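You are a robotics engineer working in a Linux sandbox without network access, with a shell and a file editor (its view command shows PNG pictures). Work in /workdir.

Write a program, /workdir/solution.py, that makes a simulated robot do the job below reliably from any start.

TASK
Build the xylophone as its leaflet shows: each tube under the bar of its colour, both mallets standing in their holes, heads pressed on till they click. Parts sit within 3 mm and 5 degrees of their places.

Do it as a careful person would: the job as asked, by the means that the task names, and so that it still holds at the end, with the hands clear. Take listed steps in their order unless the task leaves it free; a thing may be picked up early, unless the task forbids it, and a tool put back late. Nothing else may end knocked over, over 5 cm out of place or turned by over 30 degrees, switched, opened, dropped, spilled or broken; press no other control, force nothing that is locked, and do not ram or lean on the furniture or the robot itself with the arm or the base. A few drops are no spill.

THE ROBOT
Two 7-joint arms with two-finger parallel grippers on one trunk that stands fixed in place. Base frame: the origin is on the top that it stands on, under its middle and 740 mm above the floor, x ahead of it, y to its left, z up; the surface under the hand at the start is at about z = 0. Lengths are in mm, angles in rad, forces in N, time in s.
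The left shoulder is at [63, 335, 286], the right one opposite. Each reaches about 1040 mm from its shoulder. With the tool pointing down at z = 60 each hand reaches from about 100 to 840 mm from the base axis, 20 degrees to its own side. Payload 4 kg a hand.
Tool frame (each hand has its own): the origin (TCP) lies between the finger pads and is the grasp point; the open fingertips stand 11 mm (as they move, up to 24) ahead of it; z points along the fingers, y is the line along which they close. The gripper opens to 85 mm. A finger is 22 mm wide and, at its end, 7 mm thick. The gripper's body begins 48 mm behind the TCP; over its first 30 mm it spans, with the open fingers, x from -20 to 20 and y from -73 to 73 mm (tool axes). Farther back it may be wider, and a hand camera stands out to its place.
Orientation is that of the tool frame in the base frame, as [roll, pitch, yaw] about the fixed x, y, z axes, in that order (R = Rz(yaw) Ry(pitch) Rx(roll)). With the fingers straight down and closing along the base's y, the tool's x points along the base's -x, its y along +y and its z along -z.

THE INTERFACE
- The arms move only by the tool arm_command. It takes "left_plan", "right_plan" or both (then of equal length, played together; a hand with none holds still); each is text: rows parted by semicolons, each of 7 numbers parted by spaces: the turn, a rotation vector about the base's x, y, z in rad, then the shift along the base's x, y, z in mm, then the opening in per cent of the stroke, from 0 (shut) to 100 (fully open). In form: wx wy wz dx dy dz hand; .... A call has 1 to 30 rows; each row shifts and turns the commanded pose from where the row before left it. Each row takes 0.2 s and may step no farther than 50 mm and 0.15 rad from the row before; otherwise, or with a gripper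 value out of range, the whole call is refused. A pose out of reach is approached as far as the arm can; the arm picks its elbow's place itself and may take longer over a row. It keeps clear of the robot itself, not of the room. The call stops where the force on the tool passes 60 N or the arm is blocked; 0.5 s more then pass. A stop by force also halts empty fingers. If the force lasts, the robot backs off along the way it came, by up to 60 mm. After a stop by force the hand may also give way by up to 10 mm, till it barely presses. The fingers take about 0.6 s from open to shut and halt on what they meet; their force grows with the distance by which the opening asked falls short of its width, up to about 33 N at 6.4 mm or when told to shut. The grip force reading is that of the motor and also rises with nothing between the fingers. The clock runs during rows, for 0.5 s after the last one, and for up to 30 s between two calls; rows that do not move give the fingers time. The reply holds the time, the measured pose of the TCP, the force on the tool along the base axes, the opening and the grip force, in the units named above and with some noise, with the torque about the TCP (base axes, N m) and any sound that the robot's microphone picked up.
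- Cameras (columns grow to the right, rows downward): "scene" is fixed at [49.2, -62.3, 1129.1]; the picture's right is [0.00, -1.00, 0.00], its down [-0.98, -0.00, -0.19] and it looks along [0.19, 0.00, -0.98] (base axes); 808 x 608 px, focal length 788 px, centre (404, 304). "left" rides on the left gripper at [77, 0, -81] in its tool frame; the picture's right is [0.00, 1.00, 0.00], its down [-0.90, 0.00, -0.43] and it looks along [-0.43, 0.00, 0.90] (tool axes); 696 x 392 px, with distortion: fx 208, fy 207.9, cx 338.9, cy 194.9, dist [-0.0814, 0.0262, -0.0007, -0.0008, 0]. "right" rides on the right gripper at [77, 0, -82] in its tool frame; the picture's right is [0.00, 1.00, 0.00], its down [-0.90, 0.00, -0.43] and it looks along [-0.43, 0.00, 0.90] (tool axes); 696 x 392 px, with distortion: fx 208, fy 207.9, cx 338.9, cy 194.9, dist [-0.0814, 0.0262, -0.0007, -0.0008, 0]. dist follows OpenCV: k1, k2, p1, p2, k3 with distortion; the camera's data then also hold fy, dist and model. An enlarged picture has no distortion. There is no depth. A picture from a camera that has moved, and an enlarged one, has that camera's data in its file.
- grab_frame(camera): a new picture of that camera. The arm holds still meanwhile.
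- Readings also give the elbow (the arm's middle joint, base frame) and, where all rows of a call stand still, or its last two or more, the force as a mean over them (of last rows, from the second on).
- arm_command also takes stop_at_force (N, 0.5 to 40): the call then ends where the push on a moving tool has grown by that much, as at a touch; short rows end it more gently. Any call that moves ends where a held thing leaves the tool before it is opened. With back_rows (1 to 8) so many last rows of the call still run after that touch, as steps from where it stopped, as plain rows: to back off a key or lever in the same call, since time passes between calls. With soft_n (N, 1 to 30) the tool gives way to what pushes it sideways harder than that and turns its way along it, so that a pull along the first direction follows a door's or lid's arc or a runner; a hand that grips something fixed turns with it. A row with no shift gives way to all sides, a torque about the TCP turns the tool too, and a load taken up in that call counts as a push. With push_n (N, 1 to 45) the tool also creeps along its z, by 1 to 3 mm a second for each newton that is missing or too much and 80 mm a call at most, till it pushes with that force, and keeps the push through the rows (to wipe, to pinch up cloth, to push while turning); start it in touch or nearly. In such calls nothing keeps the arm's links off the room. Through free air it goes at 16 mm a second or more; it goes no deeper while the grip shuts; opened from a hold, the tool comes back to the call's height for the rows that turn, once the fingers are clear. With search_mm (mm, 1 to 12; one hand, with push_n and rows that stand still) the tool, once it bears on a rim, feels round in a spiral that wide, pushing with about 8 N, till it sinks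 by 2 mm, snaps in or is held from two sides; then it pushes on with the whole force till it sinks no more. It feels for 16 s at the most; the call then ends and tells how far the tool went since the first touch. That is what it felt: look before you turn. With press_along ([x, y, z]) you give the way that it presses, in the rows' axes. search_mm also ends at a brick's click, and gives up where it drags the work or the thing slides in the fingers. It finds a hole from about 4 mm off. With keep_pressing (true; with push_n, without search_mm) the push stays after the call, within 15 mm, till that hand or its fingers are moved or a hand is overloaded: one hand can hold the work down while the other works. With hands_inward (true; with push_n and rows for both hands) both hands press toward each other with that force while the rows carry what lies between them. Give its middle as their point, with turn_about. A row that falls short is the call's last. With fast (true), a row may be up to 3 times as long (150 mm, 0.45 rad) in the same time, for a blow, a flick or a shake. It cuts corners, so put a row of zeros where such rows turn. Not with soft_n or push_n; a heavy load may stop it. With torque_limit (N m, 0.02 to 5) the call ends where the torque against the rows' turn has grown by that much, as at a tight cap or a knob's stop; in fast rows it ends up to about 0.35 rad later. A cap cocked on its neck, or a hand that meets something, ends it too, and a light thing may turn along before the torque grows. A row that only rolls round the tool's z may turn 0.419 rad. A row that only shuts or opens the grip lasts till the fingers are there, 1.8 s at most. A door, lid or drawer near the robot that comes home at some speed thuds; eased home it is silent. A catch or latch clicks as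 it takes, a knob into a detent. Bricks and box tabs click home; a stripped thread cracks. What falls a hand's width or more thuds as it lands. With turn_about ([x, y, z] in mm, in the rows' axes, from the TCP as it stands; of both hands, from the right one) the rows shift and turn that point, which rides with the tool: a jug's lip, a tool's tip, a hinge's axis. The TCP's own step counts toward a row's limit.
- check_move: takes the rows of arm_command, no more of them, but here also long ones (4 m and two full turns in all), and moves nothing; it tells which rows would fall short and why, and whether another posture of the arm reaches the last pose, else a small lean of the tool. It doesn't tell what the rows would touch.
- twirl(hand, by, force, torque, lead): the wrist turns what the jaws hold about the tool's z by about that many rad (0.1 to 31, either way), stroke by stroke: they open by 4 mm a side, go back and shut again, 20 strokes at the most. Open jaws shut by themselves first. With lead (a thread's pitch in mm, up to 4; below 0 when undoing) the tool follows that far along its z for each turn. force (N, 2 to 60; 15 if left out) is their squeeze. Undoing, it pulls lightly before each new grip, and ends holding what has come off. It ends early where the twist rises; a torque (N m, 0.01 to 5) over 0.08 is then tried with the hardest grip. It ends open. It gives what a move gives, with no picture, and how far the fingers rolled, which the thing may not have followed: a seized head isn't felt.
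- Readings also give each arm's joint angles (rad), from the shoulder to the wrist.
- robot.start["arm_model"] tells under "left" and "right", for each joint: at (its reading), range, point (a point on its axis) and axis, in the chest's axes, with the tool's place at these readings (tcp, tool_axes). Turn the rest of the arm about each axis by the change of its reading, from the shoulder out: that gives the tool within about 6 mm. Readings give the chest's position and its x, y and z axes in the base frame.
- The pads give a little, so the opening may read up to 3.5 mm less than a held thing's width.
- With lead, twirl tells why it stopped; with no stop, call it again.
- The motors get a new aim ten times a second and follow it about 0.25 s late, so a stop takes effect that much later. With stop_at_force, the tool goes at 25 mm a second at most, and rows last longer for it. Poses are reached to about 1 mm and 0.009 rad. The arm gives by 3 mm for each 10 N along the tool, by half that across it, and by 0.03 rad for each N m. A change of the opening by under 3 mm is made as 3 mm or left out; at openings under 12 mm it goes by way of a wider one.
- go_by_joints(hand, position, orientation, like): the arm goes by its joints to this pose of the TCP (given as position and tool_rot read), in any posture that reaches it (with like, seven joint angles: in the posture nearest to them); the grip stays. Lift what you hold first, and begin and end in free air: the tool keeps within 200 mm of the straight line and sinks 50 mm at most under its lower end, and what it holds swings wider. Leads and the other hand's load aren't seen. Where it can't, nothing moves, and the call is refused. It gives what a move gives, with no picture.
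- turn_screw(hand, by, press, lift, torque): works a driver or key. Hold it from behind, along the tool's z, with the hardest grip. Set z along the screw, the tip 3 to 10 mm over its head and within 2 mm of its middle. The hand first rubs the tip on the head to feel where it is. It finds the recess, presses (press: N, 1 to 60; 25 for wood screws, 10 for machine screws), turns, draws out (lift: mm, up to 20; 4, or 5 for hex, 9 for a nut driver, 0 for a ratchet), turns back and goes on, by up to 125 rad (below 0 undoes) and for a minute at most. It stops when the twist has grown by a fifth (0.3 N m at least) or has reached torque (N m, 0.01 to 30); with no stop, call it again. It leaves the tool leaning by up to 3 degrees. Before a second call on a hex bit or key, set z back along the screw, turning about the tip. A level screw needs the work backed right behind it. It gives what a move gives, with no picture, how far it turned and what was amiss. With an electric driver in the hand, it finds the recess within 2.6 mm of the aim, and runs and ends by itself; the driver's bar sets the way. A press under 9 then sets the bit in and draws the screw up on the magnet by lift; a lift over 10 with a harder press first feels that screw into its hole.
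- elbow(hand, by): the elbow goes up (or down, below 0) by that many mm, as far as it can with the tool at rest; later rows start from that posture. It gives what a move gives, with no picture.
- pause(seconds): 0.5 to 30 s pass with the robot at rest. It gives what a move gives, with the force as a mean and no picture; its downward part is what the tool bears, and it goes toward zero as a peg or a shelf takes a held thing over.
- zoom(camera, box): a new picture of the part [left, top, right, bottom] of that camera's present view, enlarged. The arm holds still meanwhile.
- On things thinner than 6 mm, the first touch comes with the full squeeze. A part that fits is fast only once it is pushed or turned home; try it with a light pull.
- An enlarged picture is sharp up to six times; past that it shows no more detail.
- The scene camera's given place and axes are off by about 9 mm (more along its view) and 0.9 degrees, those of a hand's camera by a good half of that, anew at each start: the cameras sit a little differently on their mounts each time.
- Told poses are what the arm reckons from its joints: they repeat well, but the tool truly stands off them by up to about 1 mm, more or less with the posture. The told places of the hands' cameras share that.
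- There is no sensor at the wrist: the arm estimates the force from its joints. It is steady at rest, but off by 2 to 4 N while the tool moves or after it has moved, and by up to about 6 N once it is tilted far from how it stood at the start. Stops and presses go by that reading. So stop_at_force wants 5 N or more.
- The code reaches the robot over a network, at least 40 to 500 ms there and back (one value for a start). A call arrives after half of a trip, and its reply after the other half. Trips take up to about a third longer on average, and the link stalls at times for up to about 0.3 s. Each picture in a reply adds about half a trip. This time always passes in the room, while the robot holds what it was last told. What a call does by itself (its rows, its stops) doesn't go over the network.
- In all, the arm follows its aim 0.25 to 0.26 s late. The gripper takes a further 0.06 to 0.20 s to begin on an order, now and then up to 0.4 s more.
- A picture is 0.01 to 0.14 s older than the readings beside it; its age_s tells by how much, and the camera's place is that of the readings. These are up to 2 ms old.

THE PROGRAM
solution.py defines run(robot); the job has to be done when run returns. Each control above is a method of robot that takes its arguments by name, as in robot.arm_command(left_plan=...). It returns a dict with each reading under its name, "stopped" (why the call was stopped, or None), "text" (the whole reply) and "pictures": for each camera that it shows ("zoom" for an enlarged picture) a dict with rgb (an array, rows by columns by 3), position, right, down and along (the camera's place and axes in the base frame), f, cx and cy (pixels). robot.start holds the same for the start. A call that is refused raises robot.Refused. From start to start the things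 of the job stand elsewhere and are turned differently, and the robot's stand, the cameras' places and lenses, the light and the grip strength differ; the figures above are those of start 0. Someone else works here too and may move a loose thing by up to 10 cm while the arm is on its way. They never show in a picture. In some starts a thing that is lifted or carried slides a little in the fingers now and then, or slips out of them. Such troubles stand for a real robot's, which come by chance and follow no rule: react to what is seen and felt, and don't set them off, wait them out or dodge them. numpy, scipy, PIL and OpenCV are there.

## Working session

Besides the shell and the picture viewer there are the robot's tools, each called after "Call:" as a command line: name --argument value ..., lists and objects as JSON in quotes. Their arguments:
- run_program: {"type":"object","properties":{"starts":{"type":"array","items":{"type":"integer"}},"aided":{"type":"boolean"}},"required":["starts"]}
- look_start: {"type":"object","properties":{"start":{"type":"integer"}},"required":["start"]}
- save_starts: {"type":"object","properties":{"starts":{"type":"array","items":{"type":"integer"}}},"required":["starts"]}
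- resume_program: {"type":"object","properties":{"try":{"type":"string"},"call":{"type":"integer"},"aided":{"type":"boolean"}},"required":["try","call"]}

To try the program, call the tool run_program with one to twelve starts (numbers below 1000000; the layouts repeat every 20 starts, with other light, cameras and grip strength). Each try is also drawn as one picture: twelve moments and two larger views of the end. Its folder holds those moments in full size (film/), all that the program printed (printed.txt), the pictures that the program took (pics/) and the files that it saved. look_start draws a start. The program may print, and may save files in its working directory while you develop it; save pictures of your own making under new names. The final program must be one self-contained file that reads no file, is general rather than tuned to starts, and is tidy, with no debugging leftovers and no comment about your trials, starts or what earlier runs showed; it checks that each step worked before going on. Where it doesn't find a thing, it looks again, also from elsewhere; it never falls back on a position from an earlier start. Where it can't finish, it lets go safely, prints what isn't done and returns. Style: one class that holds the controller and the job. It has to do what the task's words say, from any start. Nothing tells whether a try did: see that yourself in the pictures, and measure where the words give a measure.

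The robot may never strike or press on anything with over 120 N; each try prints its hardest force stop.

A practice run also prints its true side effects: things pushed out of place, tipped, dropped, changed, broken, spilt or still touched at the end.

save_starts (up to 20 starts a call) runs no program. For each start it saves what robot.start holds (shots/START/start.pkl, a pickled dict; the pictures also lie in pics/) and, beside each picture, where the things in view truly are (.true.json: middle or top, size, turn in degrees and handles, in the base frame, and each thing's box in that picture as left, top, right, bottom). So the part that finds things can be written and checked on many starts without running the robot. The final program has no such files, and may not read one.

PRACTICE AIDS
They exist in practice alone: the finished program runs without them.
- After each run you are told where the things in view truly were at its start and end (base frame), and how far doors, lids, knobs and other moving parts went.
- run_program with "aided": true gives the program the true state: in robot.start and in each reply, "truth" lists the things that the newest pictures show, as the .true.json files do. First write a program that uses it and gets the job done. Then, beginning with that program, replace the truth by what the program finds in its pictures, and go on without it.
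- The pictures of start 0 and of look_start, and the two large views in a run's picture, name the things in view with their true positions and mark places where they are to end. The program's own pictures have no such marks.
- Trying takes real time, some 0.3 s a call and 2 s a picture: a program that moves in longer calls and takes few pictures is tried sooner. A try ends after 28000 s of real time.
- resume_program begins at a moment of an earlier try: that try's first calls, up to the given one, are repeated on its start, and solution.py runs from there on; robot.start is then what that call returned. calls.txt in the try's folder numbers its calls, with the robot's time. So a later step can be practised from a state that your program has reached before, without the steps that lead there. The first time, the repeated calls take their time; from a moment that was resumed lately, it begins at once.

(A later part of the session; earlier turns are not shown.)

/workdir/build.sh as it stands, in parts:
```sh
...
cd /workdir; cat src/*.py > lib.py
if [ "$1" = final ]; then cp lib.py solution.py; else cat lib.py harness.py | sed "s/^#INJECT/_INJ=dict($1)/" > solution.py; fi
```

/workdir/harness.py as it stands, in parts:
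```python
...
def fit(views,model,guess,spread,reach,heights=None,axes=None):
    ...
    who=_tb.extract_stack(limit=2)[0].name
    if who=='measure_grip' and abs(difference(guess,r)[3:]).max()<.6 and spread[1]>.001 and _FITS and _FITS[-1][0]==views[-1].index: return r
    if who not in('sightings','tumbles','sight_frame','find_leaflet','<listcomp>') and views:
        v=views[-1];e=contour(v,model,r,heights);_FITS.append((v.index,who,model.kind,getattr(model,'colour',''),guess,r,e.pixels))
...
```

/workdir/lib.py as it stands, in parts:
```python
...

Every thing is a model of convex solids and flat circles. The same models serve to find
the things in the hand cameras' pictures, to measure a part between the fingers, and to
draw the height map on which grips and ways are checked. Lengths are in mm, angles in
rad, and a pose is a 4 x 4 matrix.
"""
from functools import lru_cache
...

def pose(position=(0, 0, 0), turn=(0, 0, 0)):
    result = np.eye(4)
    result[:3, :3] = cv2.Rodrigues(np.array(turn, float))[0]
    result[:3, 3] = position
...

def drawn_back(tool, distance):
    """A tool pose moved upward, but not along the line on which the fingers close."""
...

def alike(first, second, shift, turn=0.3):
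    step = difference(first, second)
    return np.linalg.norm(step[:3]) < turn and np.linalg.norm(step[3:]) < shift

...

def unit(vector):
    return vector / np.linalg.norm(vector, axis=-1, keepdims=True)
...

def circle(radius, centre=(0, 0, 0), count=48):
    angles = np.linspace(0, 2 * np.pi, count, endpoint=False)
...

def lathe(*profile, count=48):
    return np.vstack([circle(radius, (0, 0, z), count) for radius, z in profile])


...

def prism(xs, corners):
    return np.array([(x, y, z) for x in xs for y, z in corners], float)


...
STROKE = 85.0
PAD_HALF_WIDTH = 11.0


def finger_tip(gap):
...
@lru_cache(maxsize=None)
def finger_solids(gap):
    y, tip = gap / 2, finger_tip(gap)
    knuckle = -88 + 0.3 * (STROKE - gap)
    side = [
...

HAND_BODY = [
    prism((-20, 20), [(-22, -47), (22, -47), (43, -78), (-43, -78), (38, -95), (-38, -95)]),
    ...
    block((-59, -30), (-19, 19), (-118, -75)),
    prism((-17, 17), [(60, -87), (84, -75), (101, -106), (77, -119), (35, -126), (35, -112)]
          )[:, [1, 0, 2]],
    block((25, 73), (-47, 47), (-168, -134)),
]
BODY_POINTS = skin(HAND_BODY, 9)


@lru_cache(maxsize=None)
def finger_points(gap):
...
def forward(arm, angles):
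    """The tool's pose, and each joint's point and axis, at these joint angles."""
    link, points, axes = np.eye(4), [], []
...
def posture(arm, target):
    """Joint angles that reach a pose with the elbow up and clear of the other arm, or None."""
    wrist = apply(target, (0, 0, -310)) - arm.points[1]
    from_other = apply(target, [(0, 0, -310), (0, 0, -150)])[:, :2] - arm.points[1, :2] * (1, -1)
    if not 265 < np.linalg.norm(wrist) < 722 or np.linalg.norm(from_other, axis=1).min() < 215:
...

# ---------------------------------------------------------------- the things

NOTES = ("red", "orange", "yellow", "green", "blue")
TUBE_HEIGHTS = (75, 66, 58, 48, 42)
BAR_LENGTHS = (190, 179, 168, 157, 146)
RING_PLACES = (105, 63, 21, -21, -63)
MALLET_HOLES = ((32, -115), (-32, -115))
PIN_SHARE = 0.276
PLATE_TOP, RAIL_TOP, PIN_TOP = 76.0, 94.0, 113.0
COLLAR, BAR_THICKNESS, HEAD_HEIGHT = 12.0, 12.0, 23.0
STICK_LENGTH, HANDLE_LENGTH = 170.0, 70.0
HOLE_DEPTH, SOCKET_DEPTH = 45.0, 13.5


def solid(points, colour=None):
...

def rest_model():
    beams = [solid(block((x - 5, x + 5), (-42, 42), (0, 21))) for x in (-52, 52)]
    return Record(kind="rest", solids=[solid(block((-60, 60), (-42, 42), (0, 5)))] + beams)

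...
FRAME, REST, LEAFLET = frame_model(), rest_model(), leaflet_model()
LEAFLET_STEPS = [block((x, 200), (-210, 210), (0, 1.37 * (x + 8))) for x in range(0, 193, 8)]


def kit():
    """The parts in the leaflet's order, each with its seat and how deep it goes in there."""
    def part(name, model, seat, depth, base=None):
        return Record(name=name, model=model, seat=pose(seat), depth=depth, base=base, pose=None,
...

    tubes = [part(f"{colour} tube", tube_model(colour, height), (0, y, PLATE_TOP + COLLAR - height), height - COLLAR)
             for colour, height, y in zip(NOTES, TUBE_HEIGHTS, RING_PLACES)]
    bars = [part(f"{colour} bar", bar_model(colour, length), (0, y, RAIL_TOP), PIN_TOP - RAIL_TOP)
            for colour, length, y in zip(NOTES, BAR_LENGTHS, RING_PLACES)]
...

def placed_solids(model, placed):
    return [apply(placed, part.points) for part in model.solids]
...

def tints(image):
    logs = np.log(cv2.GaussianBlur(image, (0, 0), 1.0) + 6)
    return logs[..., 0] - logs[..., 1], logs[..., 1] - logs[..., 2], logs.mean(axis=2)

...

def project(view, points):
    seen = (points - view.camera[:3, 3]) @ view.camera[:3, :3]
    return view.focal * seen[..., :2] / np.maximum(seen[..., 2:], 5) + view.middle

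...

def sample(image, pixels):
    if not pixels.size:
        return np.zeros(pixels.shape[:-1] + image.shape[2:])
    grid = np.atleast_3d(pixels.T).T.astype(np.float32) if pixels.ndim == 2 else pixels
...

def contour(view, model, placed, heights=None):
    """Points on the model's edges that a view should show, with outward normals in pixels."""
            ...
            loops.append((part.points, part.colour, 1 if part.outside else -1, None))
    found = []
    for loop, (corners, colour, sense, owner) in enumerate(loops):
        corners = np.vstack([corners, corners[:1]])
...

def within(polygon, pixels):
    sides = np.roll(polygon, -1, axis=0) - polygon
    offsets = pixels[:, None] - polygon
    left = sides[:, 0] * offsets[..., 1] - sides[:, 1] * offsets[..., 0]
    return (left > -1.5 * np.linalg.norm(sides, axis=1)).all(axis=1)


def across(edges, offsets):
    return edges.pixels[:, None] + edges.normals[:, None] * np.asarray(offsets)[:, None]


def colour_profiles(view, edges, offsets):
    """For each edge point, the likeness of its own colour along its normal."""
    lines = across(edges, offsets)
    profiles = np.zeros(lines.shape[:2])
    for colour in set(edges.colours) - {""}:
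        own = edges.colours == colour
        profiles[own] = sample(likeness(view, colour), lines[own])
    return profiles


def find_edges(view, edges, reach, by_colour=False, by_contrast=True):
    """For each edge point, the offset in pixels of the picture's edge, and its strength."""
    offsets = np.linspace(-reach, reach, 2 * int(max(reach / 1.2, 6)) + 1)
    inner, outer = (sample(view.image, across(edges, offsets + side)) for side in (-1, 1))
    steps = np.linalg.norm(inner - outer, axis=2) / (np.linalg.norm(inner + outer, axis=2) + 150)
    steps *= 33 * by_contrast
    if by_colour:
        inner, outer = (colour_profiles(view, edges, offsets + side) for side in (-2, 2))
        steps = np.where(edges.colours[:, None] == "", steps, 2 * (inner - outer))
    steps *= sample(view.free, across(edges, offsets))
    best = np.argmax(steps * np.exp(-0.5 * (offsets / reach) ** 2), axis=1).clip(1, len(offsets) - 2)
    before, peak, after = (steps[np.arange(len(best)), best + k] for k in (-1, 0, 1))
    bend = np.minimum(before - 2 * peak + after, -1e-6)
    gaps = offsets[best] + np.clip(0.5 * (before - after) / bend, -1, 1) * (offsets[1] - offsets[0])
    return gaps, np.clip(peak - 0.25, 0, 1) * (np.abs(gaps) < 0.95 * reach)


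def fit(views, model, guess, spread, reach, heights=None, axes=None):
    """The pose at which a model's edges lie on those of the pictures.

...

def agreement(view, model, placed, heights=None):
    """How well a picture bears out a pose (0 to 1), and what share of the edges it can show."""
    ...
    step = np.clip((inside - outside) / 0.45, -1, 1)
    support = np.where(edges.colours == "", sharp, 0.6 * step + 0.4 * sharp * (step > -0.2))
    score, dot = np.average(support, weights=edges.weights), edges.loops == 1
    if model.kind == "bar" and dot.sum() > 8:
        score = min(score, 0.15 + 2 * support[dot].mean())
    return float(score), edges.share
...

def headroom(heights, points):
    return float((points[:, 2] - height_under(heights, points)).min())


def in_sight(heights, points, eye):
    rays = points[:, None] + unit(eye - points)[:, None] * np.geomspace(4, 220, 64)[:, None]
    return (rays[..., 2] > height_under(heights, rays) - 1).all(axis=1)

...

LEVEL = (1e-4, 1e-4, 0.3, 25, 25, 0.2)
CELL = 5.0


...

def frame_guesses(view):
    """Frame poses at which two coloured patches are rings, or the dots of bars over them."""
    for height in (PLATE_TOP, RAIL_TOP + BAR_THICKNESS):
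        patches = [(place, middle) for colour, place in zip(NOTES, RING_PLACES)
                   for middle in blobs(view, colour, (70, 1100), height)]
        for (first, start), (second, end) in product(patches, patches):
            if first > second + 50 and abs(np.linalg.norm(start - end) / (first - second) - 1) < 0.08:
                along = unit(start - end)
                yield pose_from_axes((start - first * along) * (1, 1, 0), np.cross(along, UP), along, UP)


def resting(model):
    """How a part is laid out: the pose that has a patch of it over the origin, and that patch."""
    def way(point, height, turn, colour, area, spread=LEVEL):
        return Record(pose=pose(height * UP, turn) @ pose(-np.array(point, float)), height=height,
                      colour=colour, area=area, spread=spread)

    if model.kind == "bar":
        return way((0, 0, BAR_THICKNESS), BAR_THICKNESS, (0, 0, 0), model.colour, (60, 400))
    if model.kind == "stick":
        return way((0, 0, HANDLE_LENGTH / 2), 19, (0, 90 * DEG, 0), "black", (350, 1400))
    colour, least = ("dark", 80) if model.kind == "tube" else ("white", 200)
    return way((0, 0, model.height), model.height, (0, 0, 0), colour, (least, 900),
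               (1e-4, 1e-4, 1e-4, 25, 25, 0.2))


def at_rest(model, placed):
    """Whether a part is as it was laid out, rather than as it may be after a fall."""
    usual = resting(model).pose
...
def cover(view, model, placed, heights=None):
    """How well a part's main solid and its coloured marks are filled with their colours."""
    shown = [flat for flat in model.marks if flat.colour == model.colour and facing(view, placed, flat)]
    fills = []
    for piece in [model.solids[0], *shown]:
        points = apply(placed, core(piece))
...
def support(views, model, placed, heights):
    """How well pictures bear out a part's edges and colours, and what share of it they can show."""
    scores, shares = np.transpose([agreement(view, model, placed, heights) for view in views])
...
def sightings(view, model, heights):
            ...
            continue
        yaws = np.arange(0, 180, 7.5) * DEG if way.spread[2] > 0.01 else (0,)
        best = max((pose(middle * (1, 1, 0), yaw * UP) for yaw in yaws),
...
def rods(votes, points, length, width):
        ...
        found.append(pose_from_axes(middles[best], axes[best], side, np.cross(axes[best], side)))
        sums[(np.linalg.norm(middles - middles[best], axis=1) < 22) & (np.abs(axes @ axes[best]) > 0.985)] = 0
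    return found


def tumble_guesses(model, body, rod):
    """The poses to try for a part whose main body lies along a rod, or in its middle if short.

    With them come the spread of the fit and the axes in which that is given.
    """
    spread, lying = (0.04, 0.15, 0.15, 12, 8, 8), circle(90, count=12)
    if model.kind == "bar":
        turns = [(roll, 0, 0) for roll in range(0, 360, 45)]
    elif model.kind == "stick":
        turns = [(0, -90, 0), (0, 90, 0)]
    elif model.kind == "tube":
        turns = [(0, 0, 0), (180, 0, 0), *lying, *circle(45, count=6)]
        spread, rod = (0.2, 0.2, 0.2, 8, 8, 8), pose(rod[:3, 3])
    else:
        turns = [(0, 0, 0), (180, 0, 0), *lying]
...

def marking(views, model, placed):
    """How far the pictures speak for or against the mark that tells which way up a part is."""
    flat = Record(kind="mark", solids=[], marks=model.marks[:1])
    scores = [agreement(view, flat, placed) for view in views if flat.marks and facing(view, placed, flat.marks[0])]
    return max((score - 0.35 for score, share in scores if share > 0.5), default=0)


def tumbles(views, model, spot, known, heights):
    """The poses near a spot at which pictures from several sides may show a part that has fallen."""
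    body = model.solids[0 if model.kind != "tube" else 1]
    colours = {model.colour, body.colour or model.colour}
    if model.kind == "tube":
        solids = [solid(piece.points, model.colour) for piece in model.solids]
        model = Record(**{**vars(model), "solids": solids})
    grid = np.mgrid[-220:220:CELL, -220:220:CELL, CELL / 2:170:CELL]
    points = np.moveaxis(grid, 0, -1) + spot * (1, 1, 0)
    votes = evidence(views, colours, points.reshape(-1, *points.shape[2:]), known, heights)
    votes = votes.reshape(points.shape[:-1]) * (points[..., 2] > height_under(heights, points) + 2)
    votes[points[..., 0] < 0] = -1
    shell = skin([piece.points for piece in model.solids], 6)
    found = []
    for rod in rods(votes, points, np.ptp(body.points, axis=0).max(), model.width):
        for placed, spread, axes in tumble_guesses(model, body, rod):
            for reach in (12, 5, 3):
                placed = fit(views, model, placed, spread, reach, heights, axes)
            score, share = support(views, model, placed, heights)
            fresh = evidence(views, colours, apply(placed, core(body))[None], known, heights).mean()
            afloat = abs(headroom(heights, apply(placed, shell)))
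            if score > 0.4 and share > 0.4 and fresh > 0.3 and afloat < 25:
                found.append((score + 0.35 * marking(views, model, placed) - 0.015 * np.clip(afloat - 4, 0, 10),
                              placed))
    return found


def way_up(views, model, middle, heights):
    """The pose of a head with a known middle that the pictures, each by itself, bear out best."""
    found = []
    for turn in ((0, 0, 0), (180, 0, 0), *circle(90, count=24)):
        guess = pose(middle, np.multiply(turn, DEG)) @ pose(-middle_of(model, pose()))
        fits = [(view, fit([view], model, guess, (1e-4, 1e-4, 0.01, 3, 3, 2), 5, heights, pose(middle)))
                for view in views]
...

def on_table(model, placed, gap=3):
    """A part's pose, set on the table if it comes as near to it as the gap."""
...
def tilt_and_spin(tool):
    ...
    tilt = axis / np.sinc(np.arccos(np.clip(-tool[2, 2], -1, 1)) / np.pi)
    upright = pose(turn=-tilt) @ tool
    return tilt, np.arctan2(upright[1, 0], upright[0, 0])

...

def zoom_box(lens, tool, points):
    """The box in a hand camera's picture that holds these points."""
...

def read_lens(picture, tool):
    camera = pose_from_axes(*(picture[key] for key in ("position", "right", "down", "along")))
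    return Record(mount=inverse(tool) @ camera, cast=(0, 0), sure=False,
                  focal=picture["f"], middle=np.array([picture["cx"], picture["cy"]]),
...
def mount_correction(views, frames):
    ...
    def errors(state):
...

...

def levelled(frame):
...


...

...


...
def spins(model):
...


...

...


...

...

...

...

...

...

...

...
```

```bash
cd /workdir && cat > p6.py <<'EOF'
from ed import *
between(S,'def tumble_guesses','def marking','''def tumble_guesses(model, body, rod):
    """The poses to try for a part whose main body lies along a rod, or in its middle if short."""
    if model.kind == "bar":
        turns = [(roll, 0, 0) for roll in range(0, 360, 45)]
    elif model.kind == "stick":
        turns = [(0, -90, 0), (0, 90, 0)]
    else:
        turns = [(0, 0, 0), (180, 0, 0), *circle(90, count=12), *circle(45, count=6)]
        rod = pose(rod[:3, 3])
    middle = pose(-body.points.mean(axis=0))
    return [rod @ pose(turn=np.multiply(turn, DEG)) @ middle for turn in turns]


''')
sub(S,'''        for placed, spread, axes in tumble_guesses(model, body, rod):
''','''        for placed in tumble_guesses(model, body, rod):
''')
sub(S,'spread, reach, heights, axes)','spread, reach, heights, rod)')
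sub(S,'''    found = []
    for rod in rods(''','''    slender = model.kind in ("bar", "stick")
    spread = (0.04, 0.15, 0.15, 12, 8, 8) if slender else (0.2, 0.2, 0.2, 8, 8, 8)
    found = []
    for rod in rods(''')
sub(S,'circle(90, count=24)','circle(90, count=36)')
EOF
python p6.py && ./build.sh && cp -r src old/src_029 && (which black ruff flake8 pyflakes pylint; python -c "import pyflakes" ; python -c "import pycodestyle"); awk 'length>100{print FILENAME":"FNR": "length}' src/*.py | wc -l;  awk 'length>100{print FILENAME":"FNR}' src/*.py | cut -d: -f1 | uniq -c
```

```text
59
      1 src/b_models.py
      4 src/c_vision.py
      9 src/d_search.py
      2 src/e_paths.py
     43 src/f_job.pywhich: no black in (/usr/local/sbin:/usr/local/bin:/usr/sbin:/usr/bin:/sbin:/bin)
which: no ruff in (/usr/local/sbin:/usr/local/bin:/usr/sbin:/usr/bin:/sbin:/bin)
which: no flake8 in (/usr/local/sbin:/usr/local/bin:/usr/sbin:/usr/bin:/sbin:/bin)
which: no pyflakes in (/usr/local/sbin:/usr/local/bin:/usr/sbin:/usr/bin:/sbin:/bin)
which: no pylint in (/usr/local/sbin:/usr/local/bin:/usr/sbin:/usr/bin:/sbin:/bin)
Traceback (most recent call last):
  File "<string>", line 1, in <module>
    import pyflakes
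ModuleNotFoundError: No module named 'pyflakes'
Traceback (most recent call last):
  File "<string>", line 1, in <module>
    import pycodestyle
ModuleNotFoundError: No module named 'pycodestyle'
```

```bash
cd /workdir && cat > p6.py <<'EOF'
from ed import *
import re
s=open(G).read().rstrip('\n')+'\n';open(G,'w').write(s)
sub(G,'''Every thing is a model of convex solids and flat circles. The same models serve to find
the things in the hand cameras' pictures, to measure a part between the fingers, and to
draw the height map on which grips and ways are checked. Lengths are in mm, angles in
rad, and a pose is a 4 x 4 matrix.
''','''Each thing has a model of convex solids and flat outlines. The same models serve to find the
things in the hand cameras' pictures, to measure a part between the fingers, and to draw the
height map on which grips and ways are checked. A step that goes wrong raises RuntimeError;
the job then looks again and plans anew from what it sees.

Lengths are in mm, forces in N and angles in rad, and a pose is a 4 x 4 matrix.
''')
sub(G,'''def pose(position=(0, 0, 0), turn=(0, 0, 0)):
''','''def pose(position=(0, 0, 0), turn=(0, 0, 0)):
    """The pose at a position that is turned by a rotation vector."""
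''')
sub(G,'''def alike(first, second, shift, turn=0.3):
''','''def alike(first, second, shift, turn=0.3):
    """Whether two poses differ by less than a shift and a turn."""
''')
sub(G,'''def lathe(*profile, count=48):
''','''def lathe(*profile, count=48):
    """The corners of a solid that is round about z, from pairs of radius and height."""
''')
sub(G,'''def prism(xs, corners):
''','''def prism(xs, corners):
    """The corners of a solid that runs along x, from its section in y and z."""
''')
sub(G,'''def circle(radius, centre''','''def level(angle):
    """The level direction at an angle from the x axis."""
    return np.array([np.cos(angle), np.sin(angle), 0])


def circle(radius, centre''')
sub(G,'''def finger_solids(gap):
''','''def finger_solids(gap):
    """Both fingers with their linkages at an opening, in the tool's frame."""
''')
sub(G,'''    prism((-17, 17), [(60, -87), (84, -75), (101, -106), (77, -119), (35, -126), (35, -112)]
          )[:, [1, 0, 2]],
''','''    prism((-17, 17), CAMERA_SECTION)[:, [1, 0, 2]],
''')
sub(G,'''HAND_BODY = [''','''CAMERA_SECTION = [(60, -87), (84, -75), (101, -106), (77, -119), (35, -126), (35, -112)]
HAND_BODY = [''')
sub(G,'''PAD_HALF_WIDTH = 11.0
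''','''PAD_HALF_WIDTH = 11.0
WRIST = (0, 0, -310)
''')
sub(G,'wrist = apply(target, (0, 0, -310))','wrist = apply(target, WRIST)')
sub(G,'[(0, 0, -310), (0, 0, -150)]','[WRIST, (0, 0, -150)]')
sub(P,'apply(tool, (0, 0, -310))','apply(tool, WRIST)')

sub(M,'''# ---------------------------------------------------------------- the things

''','''# ---------------------------------------------------------------- the things
#
# Besides its solids and marks, the model of a part has:
#   width   its thickness between the pads in the usual grip
#   waists  other places to hold it if it is round, each as height and thickness
#   feet    the points that have to meet its seat
#   entry   how far it must sink unhindered to count as having found its seat
#   drops   heights over its seat at which it may be let go

''')
sub(M,'''    tubes = [part(f"{colour} tube", tube_model(colour, height), (0, y, PLATE_TOP + COLLAR - height), height - COLLAR)
''','''    tubes = [part(f"{colour} tube", tube_model(colour, height),
                  (0, y, PLATE_TOP + COLLAR - height), height - COLLAR)
''')
sub(M,'''HOLE_DEPTH, SOCKET_DEPTH = 45.0, 13.5
''','''HOLE_DEPTH, SOCKET_DEPTH = 45.0, 13.5
REST_TOP, NOTCH_HEIGHT, NOTCH_SPACING = 21.0, 19.0, 48.0
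''')
sub(M,'(-42, 42), (0, 21)))','(-42, 42), (0, REST_TOP)))')
sub(M,'''def rest_model():
''','''def rest_model():
    """The stand on which the sticks are laid out, along its x axis."""
''')
sub(M,'''    """The parts in the leaflet's order, each with its seat and how deep it goes in there."""
''','''    """The parts, step by step of the leaflet, each with its seat and how deep it goes in there.

    A seat is a pose in the frame's own axes. A head's base is the stick that is to bear it.
    """
''')

sub(C,'''def tints(image):
''','''def tints(image):
    """For each pixel log(R/G), log(G/B) and the log of the brightness."""
''')
sub(C,'''def project(view, points):
''','''def project(view, points):
    """The pixels at which a view shows these points."""
''')
sub(C,'''def sample(image, pixels):
''','''def sample(image, pixels):
    """An image's values at a list or a grid of pixels, and 0 beyond its border."""
''')
between(C,'def contour','def across','''def within(polygon, pixels):
    """Which pixels lie in a convex polygon or just beside it."""
    sides = np.roll(polygon, -1, axis=0) - polygon
    offsets = pixels[:, None] - polygon
    left = sides[:, 0] * offsets[..., 1] - sides[:, 1] * offsets[..., 0]
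    return (left > -1.5 * np.linalg.norm(sides, axis=1)).all(axis=1)


def trace(view, placed, corners):
    """Points spread evenly round a loop as a view shows it, with their pixels and normals."""
    corners = np.vstack([corners, corners[:1]])
    steps = np.diff(project(view, apply(placed, corners)), axis=0)
    way = np.r_[0, np.cumsum(np.linalg.norm(steps, axis=1) + 1e-6)]
    count = int(np.clip(way[-1] / 6, 12, 160))
    at = np.interp((np.arange(count) + 0.5) * way[-1] / count, way, np.arange(len(way)))
    edge = at.astype(int)
    points = corners[edge] + (at - edge)[:, None] * (corners[edge + 1] - corners[edge])
    return points, project(view, apply(placed, points)), unit(steps[edge][:, ::-1] * (1, -1) + 1e-9)


def contour(view, model, placed, heights=None):
    """Points on the model's edges that a view should show, with outward normals in pixels."""
    drawn = [piece for piece in model.solids if model.kind != "frame" or piece.colour]
    shapes = [project(view, apply(placed, piece.points)).astype(np.float32) for piece in drawn]
    orders = [cv2.convexHull(shape, returnPoints=False).ravel() for shape in shapes]
    loops = [(piece.points[order], piece.colour, 1, piece) for piece, order in zip(drawn, orders)]
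    loops += [(flat.points, flat.colour, 1 if flat.outside else -1, None)
              for flat in model.marks if facing(view, placed, flat)]
    found = []
    for loop, (corners, colour, sense, owner) in enumerate(loops):
        points, pixels, normals = trace(view, placed, corners)
        kept = np.ones(len(points), bool)
        for piece, shape, order in zip(drawn, shapes, orders):
            if owner is not None and piece is not owner:
                kept &= ~within(shape[order], pixels)
        weight = (0.5 if not colour else 1 if owner else 1.5) / np.sqrt(len(points))
        found.append([points[kept], pixels[kept], sense * normals[kept],
                      *(np.full(kept.sum(), value) for value in (colour or "", weight, loop))])
    points, pixels, normals, colours, weights, loops = map(np.concatenate, zip(*found))
    shown = sample(view.free, pixels) > 0.99
    if heights is not None:
        shown &= in_sight(heights, apply(placed, points), view.camera[:3, 3])
    return Record(points=points[shown], pixels=pixels[shown], normals=normals[shown],
                  colours=colours[shown], weights=weights[shown], loops=loops[shown],
                  share=weights[shown].sum() / (weights.sum() + 1e-9))


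''')
sub(C,'''def across(edges, offsets):
''','''def across(edges, offsets):
    """For each edge point, the pixels at these offsets along its normal."""
''')
sub(C,'''    best = np.argmax(steps * np.exp(-0.5 * (offsets / reach) ** 2), axis=1).clip(1, len(offsets) - 2)
''','''    nearness = np.exp(-0.5 * (offsets / reach) ** 2)
    best = np.argmax(steps * nearness, axis=1).clip(1, len(offsets) - 2)
''')
between(C,'def fit(','def agreement','''def robust_step(slopes, gaps, weights, drift):
    """The step that closes most gaps, with little heed to outliers, and holds a drift in check."""
    step = np.zeros(slopes.shape[1])
    pull = np.r_[drift, step[len(drift):]]
    for tolerance in (1, 0.5, 0.3, 0.2):
        trusted = slopes.T * 3 * weights / (1 + ((gaps - slopes @ step) / tolerance) ** 2)
        step = np.linalg.solve(trusted @ slopes + np.eye(len(step)), trusted @ gaps - pull)
    return step[:len(drift)]


def fit(views, model, guess, spread, reach, heights=None, axes=None):
    """The pose at which a model's edges lie on those of the pictures.

    The guess may be off by `spread`: three turns and three shifts in the frame `axes`.
    Edges are sought up to `reach` mm from it, first by colour and at last by contrast.
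    Each outline may also swell or shrink a little, as blur and shadows make it do.
    """
    def pose_at(state):
        return axes @ pose(state[3:], state[:3]) @ offset

    axes = pose(guess[:3, 3]) if axes is None else axes
    offset, spread, state = inverse(axes) @ guess, np.asarray(spread, float), np.zeros(6)
    scales = [view.focal / np.linalg.norm(guess[:3, 3] - view.camera[:3, 3]) for view in views]
    for stage in (reach, reach, reach / 2, reach / 4, 0, 0):
        slopes, swells, gaps, weights = [], [], [], []
        for view, scale in zip(views, scales):
            edges = contour(view, model, pose_at(state), heights)
            if len(edges.points) < 8:
                continue
            width = max(stage * scale, 4) if stage else max(0.8 * scale, 3)
            gap, strength = find_edges(view, edges, width, stage > 0, stage < 3)
            moved = [project(view, apply(pose_at(near), edges.points))
                     for near in state + 1e-4 * np.eye(6)]
            slopes.append(((moved - edges.pixels) * edges.normals).sum(axis=2).T / 1e-4 / width)
            membership = edges.loops[:, None] == np.unique(edges.loops)
            swells.append(membership * (0.5 + 0.15 * scale) / width)
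            gaps.append(gap / width)
            weights.append(strength)
        if not gaps:
            break
        slopes = np.hstack([np.vstack(slopes) * spread, block_diag(*swells)])
        state += spread * robust_step(slopes, np.hstack(gaps), np.hstack(weights), state / spread)
    return pose_at(state)


''')
sub(C,'''    support = np.where(edges.colours == "", sharp, 0.6 * step + 0.4 * sharp * (step > -0.2))
    score, dot = np.average(support, weights=edges.weights), edges.loops == 1
    if model.kind == "bar" and dot.sum() > 8:
        score = min(score, 0.15 + 2 * support[dot].mean())''','''    scores = np.where(edges.colours == "", sharp, 0.6 * step + 0.4 * sharp * (step > -0.2))
    score, dot = np.average(scores, weights=edges.weights), edges.loops == 1
    if model.kind == "bar" and dot.sum() > 8:
        score = min(score, 0.15 + 2 * scores[dot].mean())''')
sub(H,'''def headroom(heights, points):
''','''def headroom(heights, points):
    """The least height of these points over the map."""
''')
sub(H,'''def in_sight(heights, points, eye):
''','''def in_sight(heights, points, eye):
    """Which points nothing on the map hides from the eye."""
''')

sub(S,'''LEVEL = (1e-4, 1e-4, 0.3, 25, 25, 0.2)
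CELL = 5.0
''','''CELL = 5.0  # of the grid in which a fallen part is sought
''')
between(S,'def frame_guesses','def at_rest','''def frame_guesses(view):
    """Frame poses at which two coloured patches are rings, or the dots of bars over them."""
    for height in (PLATE_TOP, RAIL_TOP + BAR_THICKNESS):
        patches = [(place, middle) for colour, place in zip(NOTES, RING_PLACES)
                   for middle in blobs(view, colour, (70, 1100), height)]
        for (first, start), (second, end) in product(patches, patches):
            span = first - second
            if span > 50 and abs(np.linalg.norm(start - end) / span - 1) < 0.08:
                along = unit(start - end)
                origin = (start - first * along) * (1, 1, 0)
                yield pose_from_axes(origin, np.cross(along, UP), along, UP)


def resting(model):
    """How a part is laid out: the pose that has a patch of it over the origin, and that patch."""
    def way(point, height, colour, area, turn=(0, 0, 0)):
        return Record(pose=pose(height * UP, turn) @ pose(-point), height=height, colour=colour,
                      area=area, spread=(1e-4, 1e-4, 0.3 if slender(model) else 1e-4, 25, 25, 0.2))

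    if model.kind == "bar":
        return way(BAR_THICKNESS * UP, BAR_THICKNESS, model.colour, (60, 400))
    if model.kind == "stick":
        return way(HANDLE_LENGTH / 2 * UP, NOTCH_HEIGHT, "black", (350, 1400), (0, 90 * DEG, 0))
    colour, least = ("dark", 80) if model.kind == "tube" else ("white", 200)
    return way(model.height * UP, model.height, colour, (least, 900))


''')
sub(M,'''def placed_solids''','''def slender(model):
    return model.kind in ("bar", "stick")


def placed_solids''')
sub(S,'''    shown = [flat for flat in model.marks if flat.colour == model.colour and facing(view, placed, flat)]
''','''    shown = [flat for flat in model.marks
             if flat.colour == model.colour and facing(view, placed, flat)]
''')
sub(S,'''"""How well pictures bear out a part's edges and colours, and what share of it they can show."""''','''"""How well pictures bear out a part's edges and colours, and what share they can show."""''')
sub(S,'if way.spread[2] > 0.01 else','if slender(model) else')
sub(S,'''        sums[(np.linalg.norm(middles - middles[best], axis=1) < 22) & (np.abs(axes @ axes[best]) > 0.985)] = 0
''','''        close = np.linalg.norm(middles - middles[best], axis=1) < 22
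        sums[close & (np.abs(axes @ axes[best]) > 0.985)] = 0
''')
between(S,'def marking','def on_table','''def marking(views, model, placed):
    """How far the pictures speak for or against the mark that tells which way up a part is."""
    alone = Record(kind="mark", solids=[], marks=model.marks[:1])
    scores = [agreement(view, alone, placed)
              for view in views for flat in alone.marks if facing(view, placed, flat)]
    return max((score - 0.35 for score, share in scores if share > 0.5), default=0)


def tumbles(views, model, spot, known, heights):
    """The poses near a spot at which pictures from several sides may show a fallen part."""
    body = model.solids[0 if model.kind != "tube" else 1]
    colours = {model.colour, body.colour or model.colour}
    if model.kind == "tube":
        solids = [solid(piece.points, model.colour) for piece in model.solids]
        model = Record(**{**vars(model), "solids": solids})
    grid = np.mgrid[-220:220:CELL, -220:220:CELL, CELL / 2:170:CELL]
    points = np.moveaxis(grid, 0, -1) + spot * (1, 1, 0)
    votes = evidence(views, colours, points.reshape(-1, *points.shape[2:]), known, heights)
    votes = votes.reshape(points.shape[:-1]) * (points[..., 2] > height_under(heights, points) + 2)
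    votes[points[..., 0] < 0] = -1
    shell = skin([piece.points for piece in model.solids], 6)
    spread = (0.04, 0.15, 0.15, 12, 8, 8) if slender(model) else (0.2, 0.2, 0.2, 8, 8, 8)
    for rod in rods(votes, points, np.ptp(body.points, axis=0).max(), model.width):
        for placed in tumble_guesses(model, body, rod):
            for reach in (12, 5, 3):
                placed = fit(views, model, placed, spread, reach, heights, rod)
            score, share = support(views, model, placed, heights)
            fresh = evidence(views, colours, apply(placed, core(body))[None], known, heights).mean()
            afloat = abs(headroom(heights, apply(placed, shell)))
            if score > 0.4 and share > 0.4 and fresh > 0.3 and afloat < 25:
                doubt = 0.015 * np.clip(afloat - 4, 0, 10)
                yield score + 0.35 * marking(views, model, placed) - doubt, placed


def attitudes(views, model, middle, heights):
    """The ways in which a head may stand or lie at a place, each scored picture by picture."""
    spread = (1e-4, 1e-4, 0.01, 3, 3, 2)
    for turn in ((0, 0, 0), (180, 0, 0), *circle(90, count=36)):
        guess = pose(middle, np.multiply(turn, DEG)) @ pose(-middle_of(model, pose()))
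        fits = [fit([view], model, guess, spread, 5, heights, pose(middle)) for view in views]
        scores, shares = np.transpose([agreement(view, model, placed, heights)
                                       for view, placed in zip(views, fits)])
        socket = max(marking([view], model, placed) for view, placed in zip(views, fits))
        yield np.average(scores, weights=shares + 1e-6) + 0.35 * socket, guess


def best_of(found):
    """The highest of some pairs of score and pose; the pose is None if there are none."""
    return max(found, key=lambda item: item[0], default=(0.0, None))


''')

sub(P,'''            gaps.append((project(trial, world) - target)[kept].ravel() * scale / np.sqrt(kept.sum()))
''','''            gap = (project(trial, world) - target)[kept]
            gaps.append(gap.ravel() * scale / np.sqrt(len(gap)))
''')
sub(P,'''    return [pose(turn=angle * DEG * UP) for angle in range(0, 360, 180 if model.kind == "bar" else 15)]
''','''    angles = range(0, 360, 180 if model.kind == "bar" else 15)
    return [pose(turn=angle * DEG * UP) for angle in angles]
''')
sub(P,'''def zoom_box''','''# ---------------------------------------------------------------- the hand cameras

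def zoom_box''')
sub(P,'''def read_lens(picture, tool):
''','''def read_lens(picture, tool):
    """A hand camera's data as the robot gives them; `sure` tells that its mount was measured."""
''')
sub(P,'''def levelled(frame):
    return pose(frame[:3, 3] * (1, 1, 0), np.arctan2(frame[1, 0], frame[0, 0]) * UP)


''','')
sub(G,'''def unit(vector)''','''def yaw_of(frame):
    return np.arctan2(frame[1, 0], frame[0, 0])


def levelled(frame):
    """A pose set level on the table."""
    return pose(frame[:3, 3] * (1, 1, 0), yaw_of(frame) * UP)


def unit(vector)''')
sub(P,'''    upright = pose(turn=-tilt) @ tool
    return tilt, np.arctan2(upright[1, 0], upright[0, 0])''','''    return tilt, yaw_of(pose(turn=-tilt) @ tool)''')
sub(P,'''MARGINS = (0, 2, 5, 9)  # room round other things, and what a grip costs that leaves less
CROWDING_COSTS = (np.inf, 7.0, 1.5, 0.5)
''','''MARGINS = (0, 2, 5, 9)                    # room between the hand and other things
CROWDING_COSTS = (np.inf, 7.0, 1.5, 0.5)  # what a grip costs that leaves less
''')
sub(P,'''    """A grip whose fingertips reach past a point of the part by the bite."""''','''    """A grip, pitched by some degrees, whose fingertips reach past a point by the bite."""''')
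EOF
python p6.py; awk 'length>100{print FILENAME":"FNR": "length}' src/[a-e]*.py; grep -n "level\b" src/*.py | head -20
```

```text
src/a_geometry.py:83:    """A pose set level on the table."""
src/a_geometry.py:96:def level(angle):
src/a_geometry.py:97:    """The level direction at an angle from the x axis."""
src/c_vision.py:65:def on_level(view, pixels, height):
src/c_vision.py:66:    """Where the rays through these pixels meet a level plane."""
src/d_search.py:9:    """The middles, on a level plane, of the patches of a colour whose area is in a range."""
src/d_search.py:15:            middle = on_level(view, pixel, height)
src/e_paths.py:65:    """The camera's offset on its mount that makes one level frame of those seen in the views."""
src/f_job.py:248:        """Take up the level pose near a guess at which the frame fits all the pictures."""
```

```bash
cd /workdir && sed -i 's/^def level(angle):/def direction(angle):/' src/a_geometry.py && cat > src/f_job.py <<'EOF'


# ---------------------------------------------------------------- the job

SURE = 0.72             # agreement from which a thing counts as seen
OVERVIEW = 120.0        # height over a grip from which its surroundings are looked at
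WORKPLACE = (400, 560)  # how far from the frame, in x and y, the job's own things may be
STRAY = 150.0           # how far from where it was seen a part may turn up unnoticed
ELSEWHERE = (-70, 110, 0)  # shift of the second survey, if the first does not show the frame
ELBOW_HEIGHT = 420.0    # below this an elbow is raised
GUARD = 8.0             # force at which a careful move ends
GIVE = 0.3              # how far the arm gives for each newton
PRESSES = (12, 17, 22, 27)  # forces with which a head is pressed on, until it clicks
LEAN = 2.2              # how far a mallet's head may stand off its place
SPREAD = 50.0           # opening of the fingers that drag a bar
AWKWARD = 5.0           # cost of a plan from which a change of grip is considered
SETBACKS = 10           # how often the work on one part may go wrong
PECKS = ((0, 0), (0, 0), (0, 1.5), (0, -1.5), (2, 0), (-2, 0), (4, 0), (-4, 0))  # round a seat


class XylophoneBuilder:
    """Drives the two arms, keeps what is known of the table, and builds the xylophone."""

    def __init__(self, robot):
        self.robot, self.state = robot, dict(robot.start)
        self.arms = {hand: read_arm(robot.start, hand) for hand in HANDS}
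        self.lenses = {hand: read_lens(robot.start["pictures"][hand], self.tool(hand))
                       for hand in HANDS}
        self.aims = {hand: self.tool(hand) for hand in HANDS}
        self.openings = dict.fromkeys(HANDS, STROKE)
        self.steps = kit()
        self.parts = list(chain(*self.steps))
        _, self.bars, self.sticks, self.heads = self.steps
        self.frame = self.leaflet = self.rest = None  # their poses, once they are found
        self.hand = HANDS[0]  # the working hand
        self.held = None      # the part in it, with the grip's pose and width
        self.part = None      # the part that is being worked on
        self.trying = None    # the hand and the tool pose to blame if that goes wrong
        self.frame_moved = self.clicked = self.reviewed = False

    # ------------------------------------------------------------ moving

    def reading(self, name):
        return np.array(self.state[f"{self.hand}_{name}"])

    def gap(self):
        return float(self.reading("finger_gap"))

    def tool(self, hand=None):
        hand = hand or self.hand
        turn = Rotation.from_euler("xyz", self.state[f"{hand}_tool_rot"]).as_rotvec()
        return pose(self.state[f"{hand}_position"], turn)

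    def load(self):
        """Points on the held part, in the tool's frame."""
        return skin(placed_solids(self.held.part.model, inverse(self.held.pose)), 8)

    def play(self, poses, stride=46.0, **options):
        """Lead the working hand through poses; False if something stopped it."""
        rows = plan_rows([self.aims[self.hand], *poses], self.openings[self.hand], stride)
        for first in range(0, len(rows), 30):
            plan = {f"{self.hand}_plan": "; ".join(rows[first:first + 30])}
            self.state.update(self.robot.arm_command(**plan, **options))
            self.aims[self.hand] = self.tool()
            self.clicked |= "heard: snap" in self.state["text"]
            self.check_hold()
            if self.state["stopped"]:
                return False
        lag = difference(poses[-1], self.tool())
        turn, shift = np.linalg.norm(lag.reshape(2, 3), axis=1)
        if "push_n" not in options:
            self.aims[self.hand] = nudged(poses[-1], lag * (0.3 if shift < 6 else 1))
        return shift < (2.5 if options else 6) and turn < 0.05

    def check_hold(self):
        if self.held and not -4 < self.gap() - self.held.width < 5:
            part, self.held = self.held.part, None
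            part.pose, part.last_seen = None, self.reading("position") * (1, 1, 0)
            raise RuntimeError(f"the {part.name} slipped out")

    def reach(self, *poses, stride=46.0):
        """Go through poses in free air; False if the arm falls short of the last."""
        for way in (poses, poses[-1:]):
            if self.play([*way, poses[-1]], stride):
                return True
            if self.state["stopped"]:
                raise RuntimeError(f"the {self.hand} hand was stopped")
        return False

    def move(self, *poses, stride=46.0):
        if not self.reach(*poses, stride=stride):
            raise RuntimeError(f"the {self.hand} hand did not get there")

    def feel(self, *poses, stride=5.0, force=GUARD):
        """Go slowly through poses; False if the hand touched something on the way."""
        return self.play(poses, stride, stop_at_force=force)

    def settle(self, target, tolerance=0.7):
        """Go to a nearby pose and correct until the held part's feet, or the TCP, are in place."""
        feet = [(0, 0, 0)]
        if self.held:
            feet = apply(inverse(self.held.pose), self.held.part.model.feet)
        for _ in range(4):
            self.move(target, stride=20)
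            if np.linalg.norm(apply(target - self.tool(), feet)[:, :2], axis=1).max() < tolerance:
                return

    def set_opening(self, gap):
        self.openings[self.hand] = gap
        self.play([self.aims[self.hand]])

    def go_by_joints(self, target):
        angles = posture(self.arms[self.hand], target)
        self.state.update(self.robot.go_by_joints(
            hand=self.hand, position=target[:3, 3].tolist(),
            orientation=Rotation.from_matrix(target[:3, :3]).as_euler("xyz").tolist(),
            like=None if angles is None else angles.tolist()))
        self.aims[self.hand] = target
        self.check_hold()

    def raise_elbow(self):
        lack = ELBOW_HEIGHT - self.reading("elbow")[2]
        if lack > 0:
            self.state.update(self.robot.elbow(hand=self.hand, by=float(lack + 120)))
            self.check_hold()

    def follow(self, way):
        """Go along a way, in short legs if the hand is slanted, as the elbow then tends to sink."""
        leg = 3 if max(tool[2, 2] for tool in way) > -0.8 else len(way)
        for first in range(0, len(way), leg):
            self.raise_elbow()
            if not self.reach(*way[first:first + leg]):
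                return False
        return True

    def cleared(self, way):
        """A way, shifted so that the hand and its load keep off the wall and over everything."""
        body = hand_points(round(max(self.gap(), self.openings[self.hand])))
        if self.held:
            body = np.vstack([body, self.load()])
        overreach = [max(0, apply(tool, body)[:, 0].max() - self.wall()) for tool in way]
        way = [pose((-excess, 0, 0)) @ tool for tool, excess in zip(way, overreach)]
        heights = np.maximum(self.heights(MARGINS[-1], wall=False), self.unknown_heights())
        lifts = [max(0, 25 - headroom(heights, apply(tool, body))) for tool in way]
        return [raised(tool, lift) for tool, lift in zip(way, maximum_filter1d(lifts, 3))]

    def travel(self, target):
        """Go to a far pose, by the joints if the arm cannot follow a way there."""
        arm = self.arms[self.hand]
        angles = posture(arm, target)
        if angles is None:
            raise RuntimeError(f"a pose is out of the {self.hand} hand's reach")
        wrist_turn = (self.reading("joint angles")[6] - angles[6]) * arm.axes[0, 2]
        way = self.cleared(sweep(arm.points[1], self.tool(), target, wrist_turn))
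        plan = "; ".join(plan_rows([self.tool(), *way, target], STROKE, stride=1e3, turn=3))
        verdict = self.robot.check_move(**{f"{self.hand}_plan": plan})
        if f"{self.hand} hand would fall short" in verdict or not self.follow([*way, target]):
            top = max(tool[2, 3] for tool in way) + 60
            self.reach(at_height(self.tool(), top))
            self.go_by_joints(at_height(target, top))
            self.move(target)
        self.raise_elbow()

    def parking(self):
        side = np.sign(self.arms[self.hand].points[1, 1])
        return downward((150, side * 650, 400), side * 1.3)

    def use(self, hand):
        """Make a hand the working one, with the other out of its way."""
        if hand != self.hand:
            self.travel(self.parking())
            self.hand = hand

    def hands(self):
        """Both hands, the working one first."""
        return sorted(HANDS, key=lambda hand: hand != self.hand)

    # ------------------------------------------------------------ what stands where

    def wall(self):
        """The x beyond which the hands do not go: just behind the leaflet."""
        if self.leaflet is None:
            return 1000.0
        return apply(self.leaflet, LEAFLET.solids[0].points)[:, 0].max() + 10

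    def heights(self, margin=0, without=None, loose=True, wall=True):
        """The height map of all that is known, but for one part and the one in the hand."""
        solids = [TRUNK] + [ARM_POST + arm.points[0] * (1, 1, 0) for arm in self.arms.values()]
        if wall:
            solids.append(block((self.wall(), 1050), (-1200, 1000), (0, 1000)))
        if self.leaflet is not None:
            solids += [apply(self.leaflet, step) for step in LEAFLET_STEPS]
        if self.frame is not None:
            solids += placed_solids(FRAME, self.frame)
        if self.rest is not None and loose:
            solids += placed_solids(REST, self.rest)
        for part in self.parts:
            left_out = part is without or self.held and part is self.held.part
            if part.pose is not None and not left_out and (loose or part.seated):
                solids += placed_solids(part.model, part.pose)
        return height_map(solids, margin)

    def maps(self, part):
        """The height maps on which the grips on a part are checked, from tight to roomy."""
        return [self.heights(margin, without=part) - (0 if margin else 1) for margin in MARGINS]

    def unknown_heights(self):
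        """How high things may stand that are not on the map, here and at the places next door."""
        if self.frame is None:
            return 90.0
        next_door = block((60, 700), (WORKPLACE[1] - 40, 1200), (0, 270))
        sides = [next_door * (1, side, 1) + self.frame[:3, 3] for side in (-1, 1)]
        return np.maximum(height_map(sides), 90)

    def seat(self, part):
        return self.frame @ part.seat

    def pivot(self, part):
        """The pose of the point about which a seated part can rock."""
        standing = part.base or part
        return pose(apply(self.seat(standing), standing.depth / 2 * UP))

    def shift_frame(self, frame):
        for part in self.parts:
            if part.seated:
                part.pose = frame @ inverse(self.frame) @ part.pose
        self.frame = frame

    # ------------------------------------------------------------ looking

    def photo(self, points):
        """An enlarged picture of the working hand's camera that shows these points."""
        lens, tool = self.lenses[self.hand], self.tool()
        self.state.update(self.robot.zoom(camera=self.hand, box=zoom_box(lens, tool, points)))
        return make_view(self.state["pictures"]["zoom"], lens, self.tool(), self.gap())

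    def survey(self, shift=(0, 0, 0)):
        """Pictures of the whole table, from both hands."""
        views, field = [], block((-140, 260), (-380, 380), (400,))
        for hand in self.hands():
            self.use(hand)
            self.set_opening(STROKE)
            first, second = (380, 60) if hand == "left" else (-620, -280)
            for x, y, pitch in ((330, first, -12), (400, first, 15),
                                (400, second, 15), (330, second, -12)):
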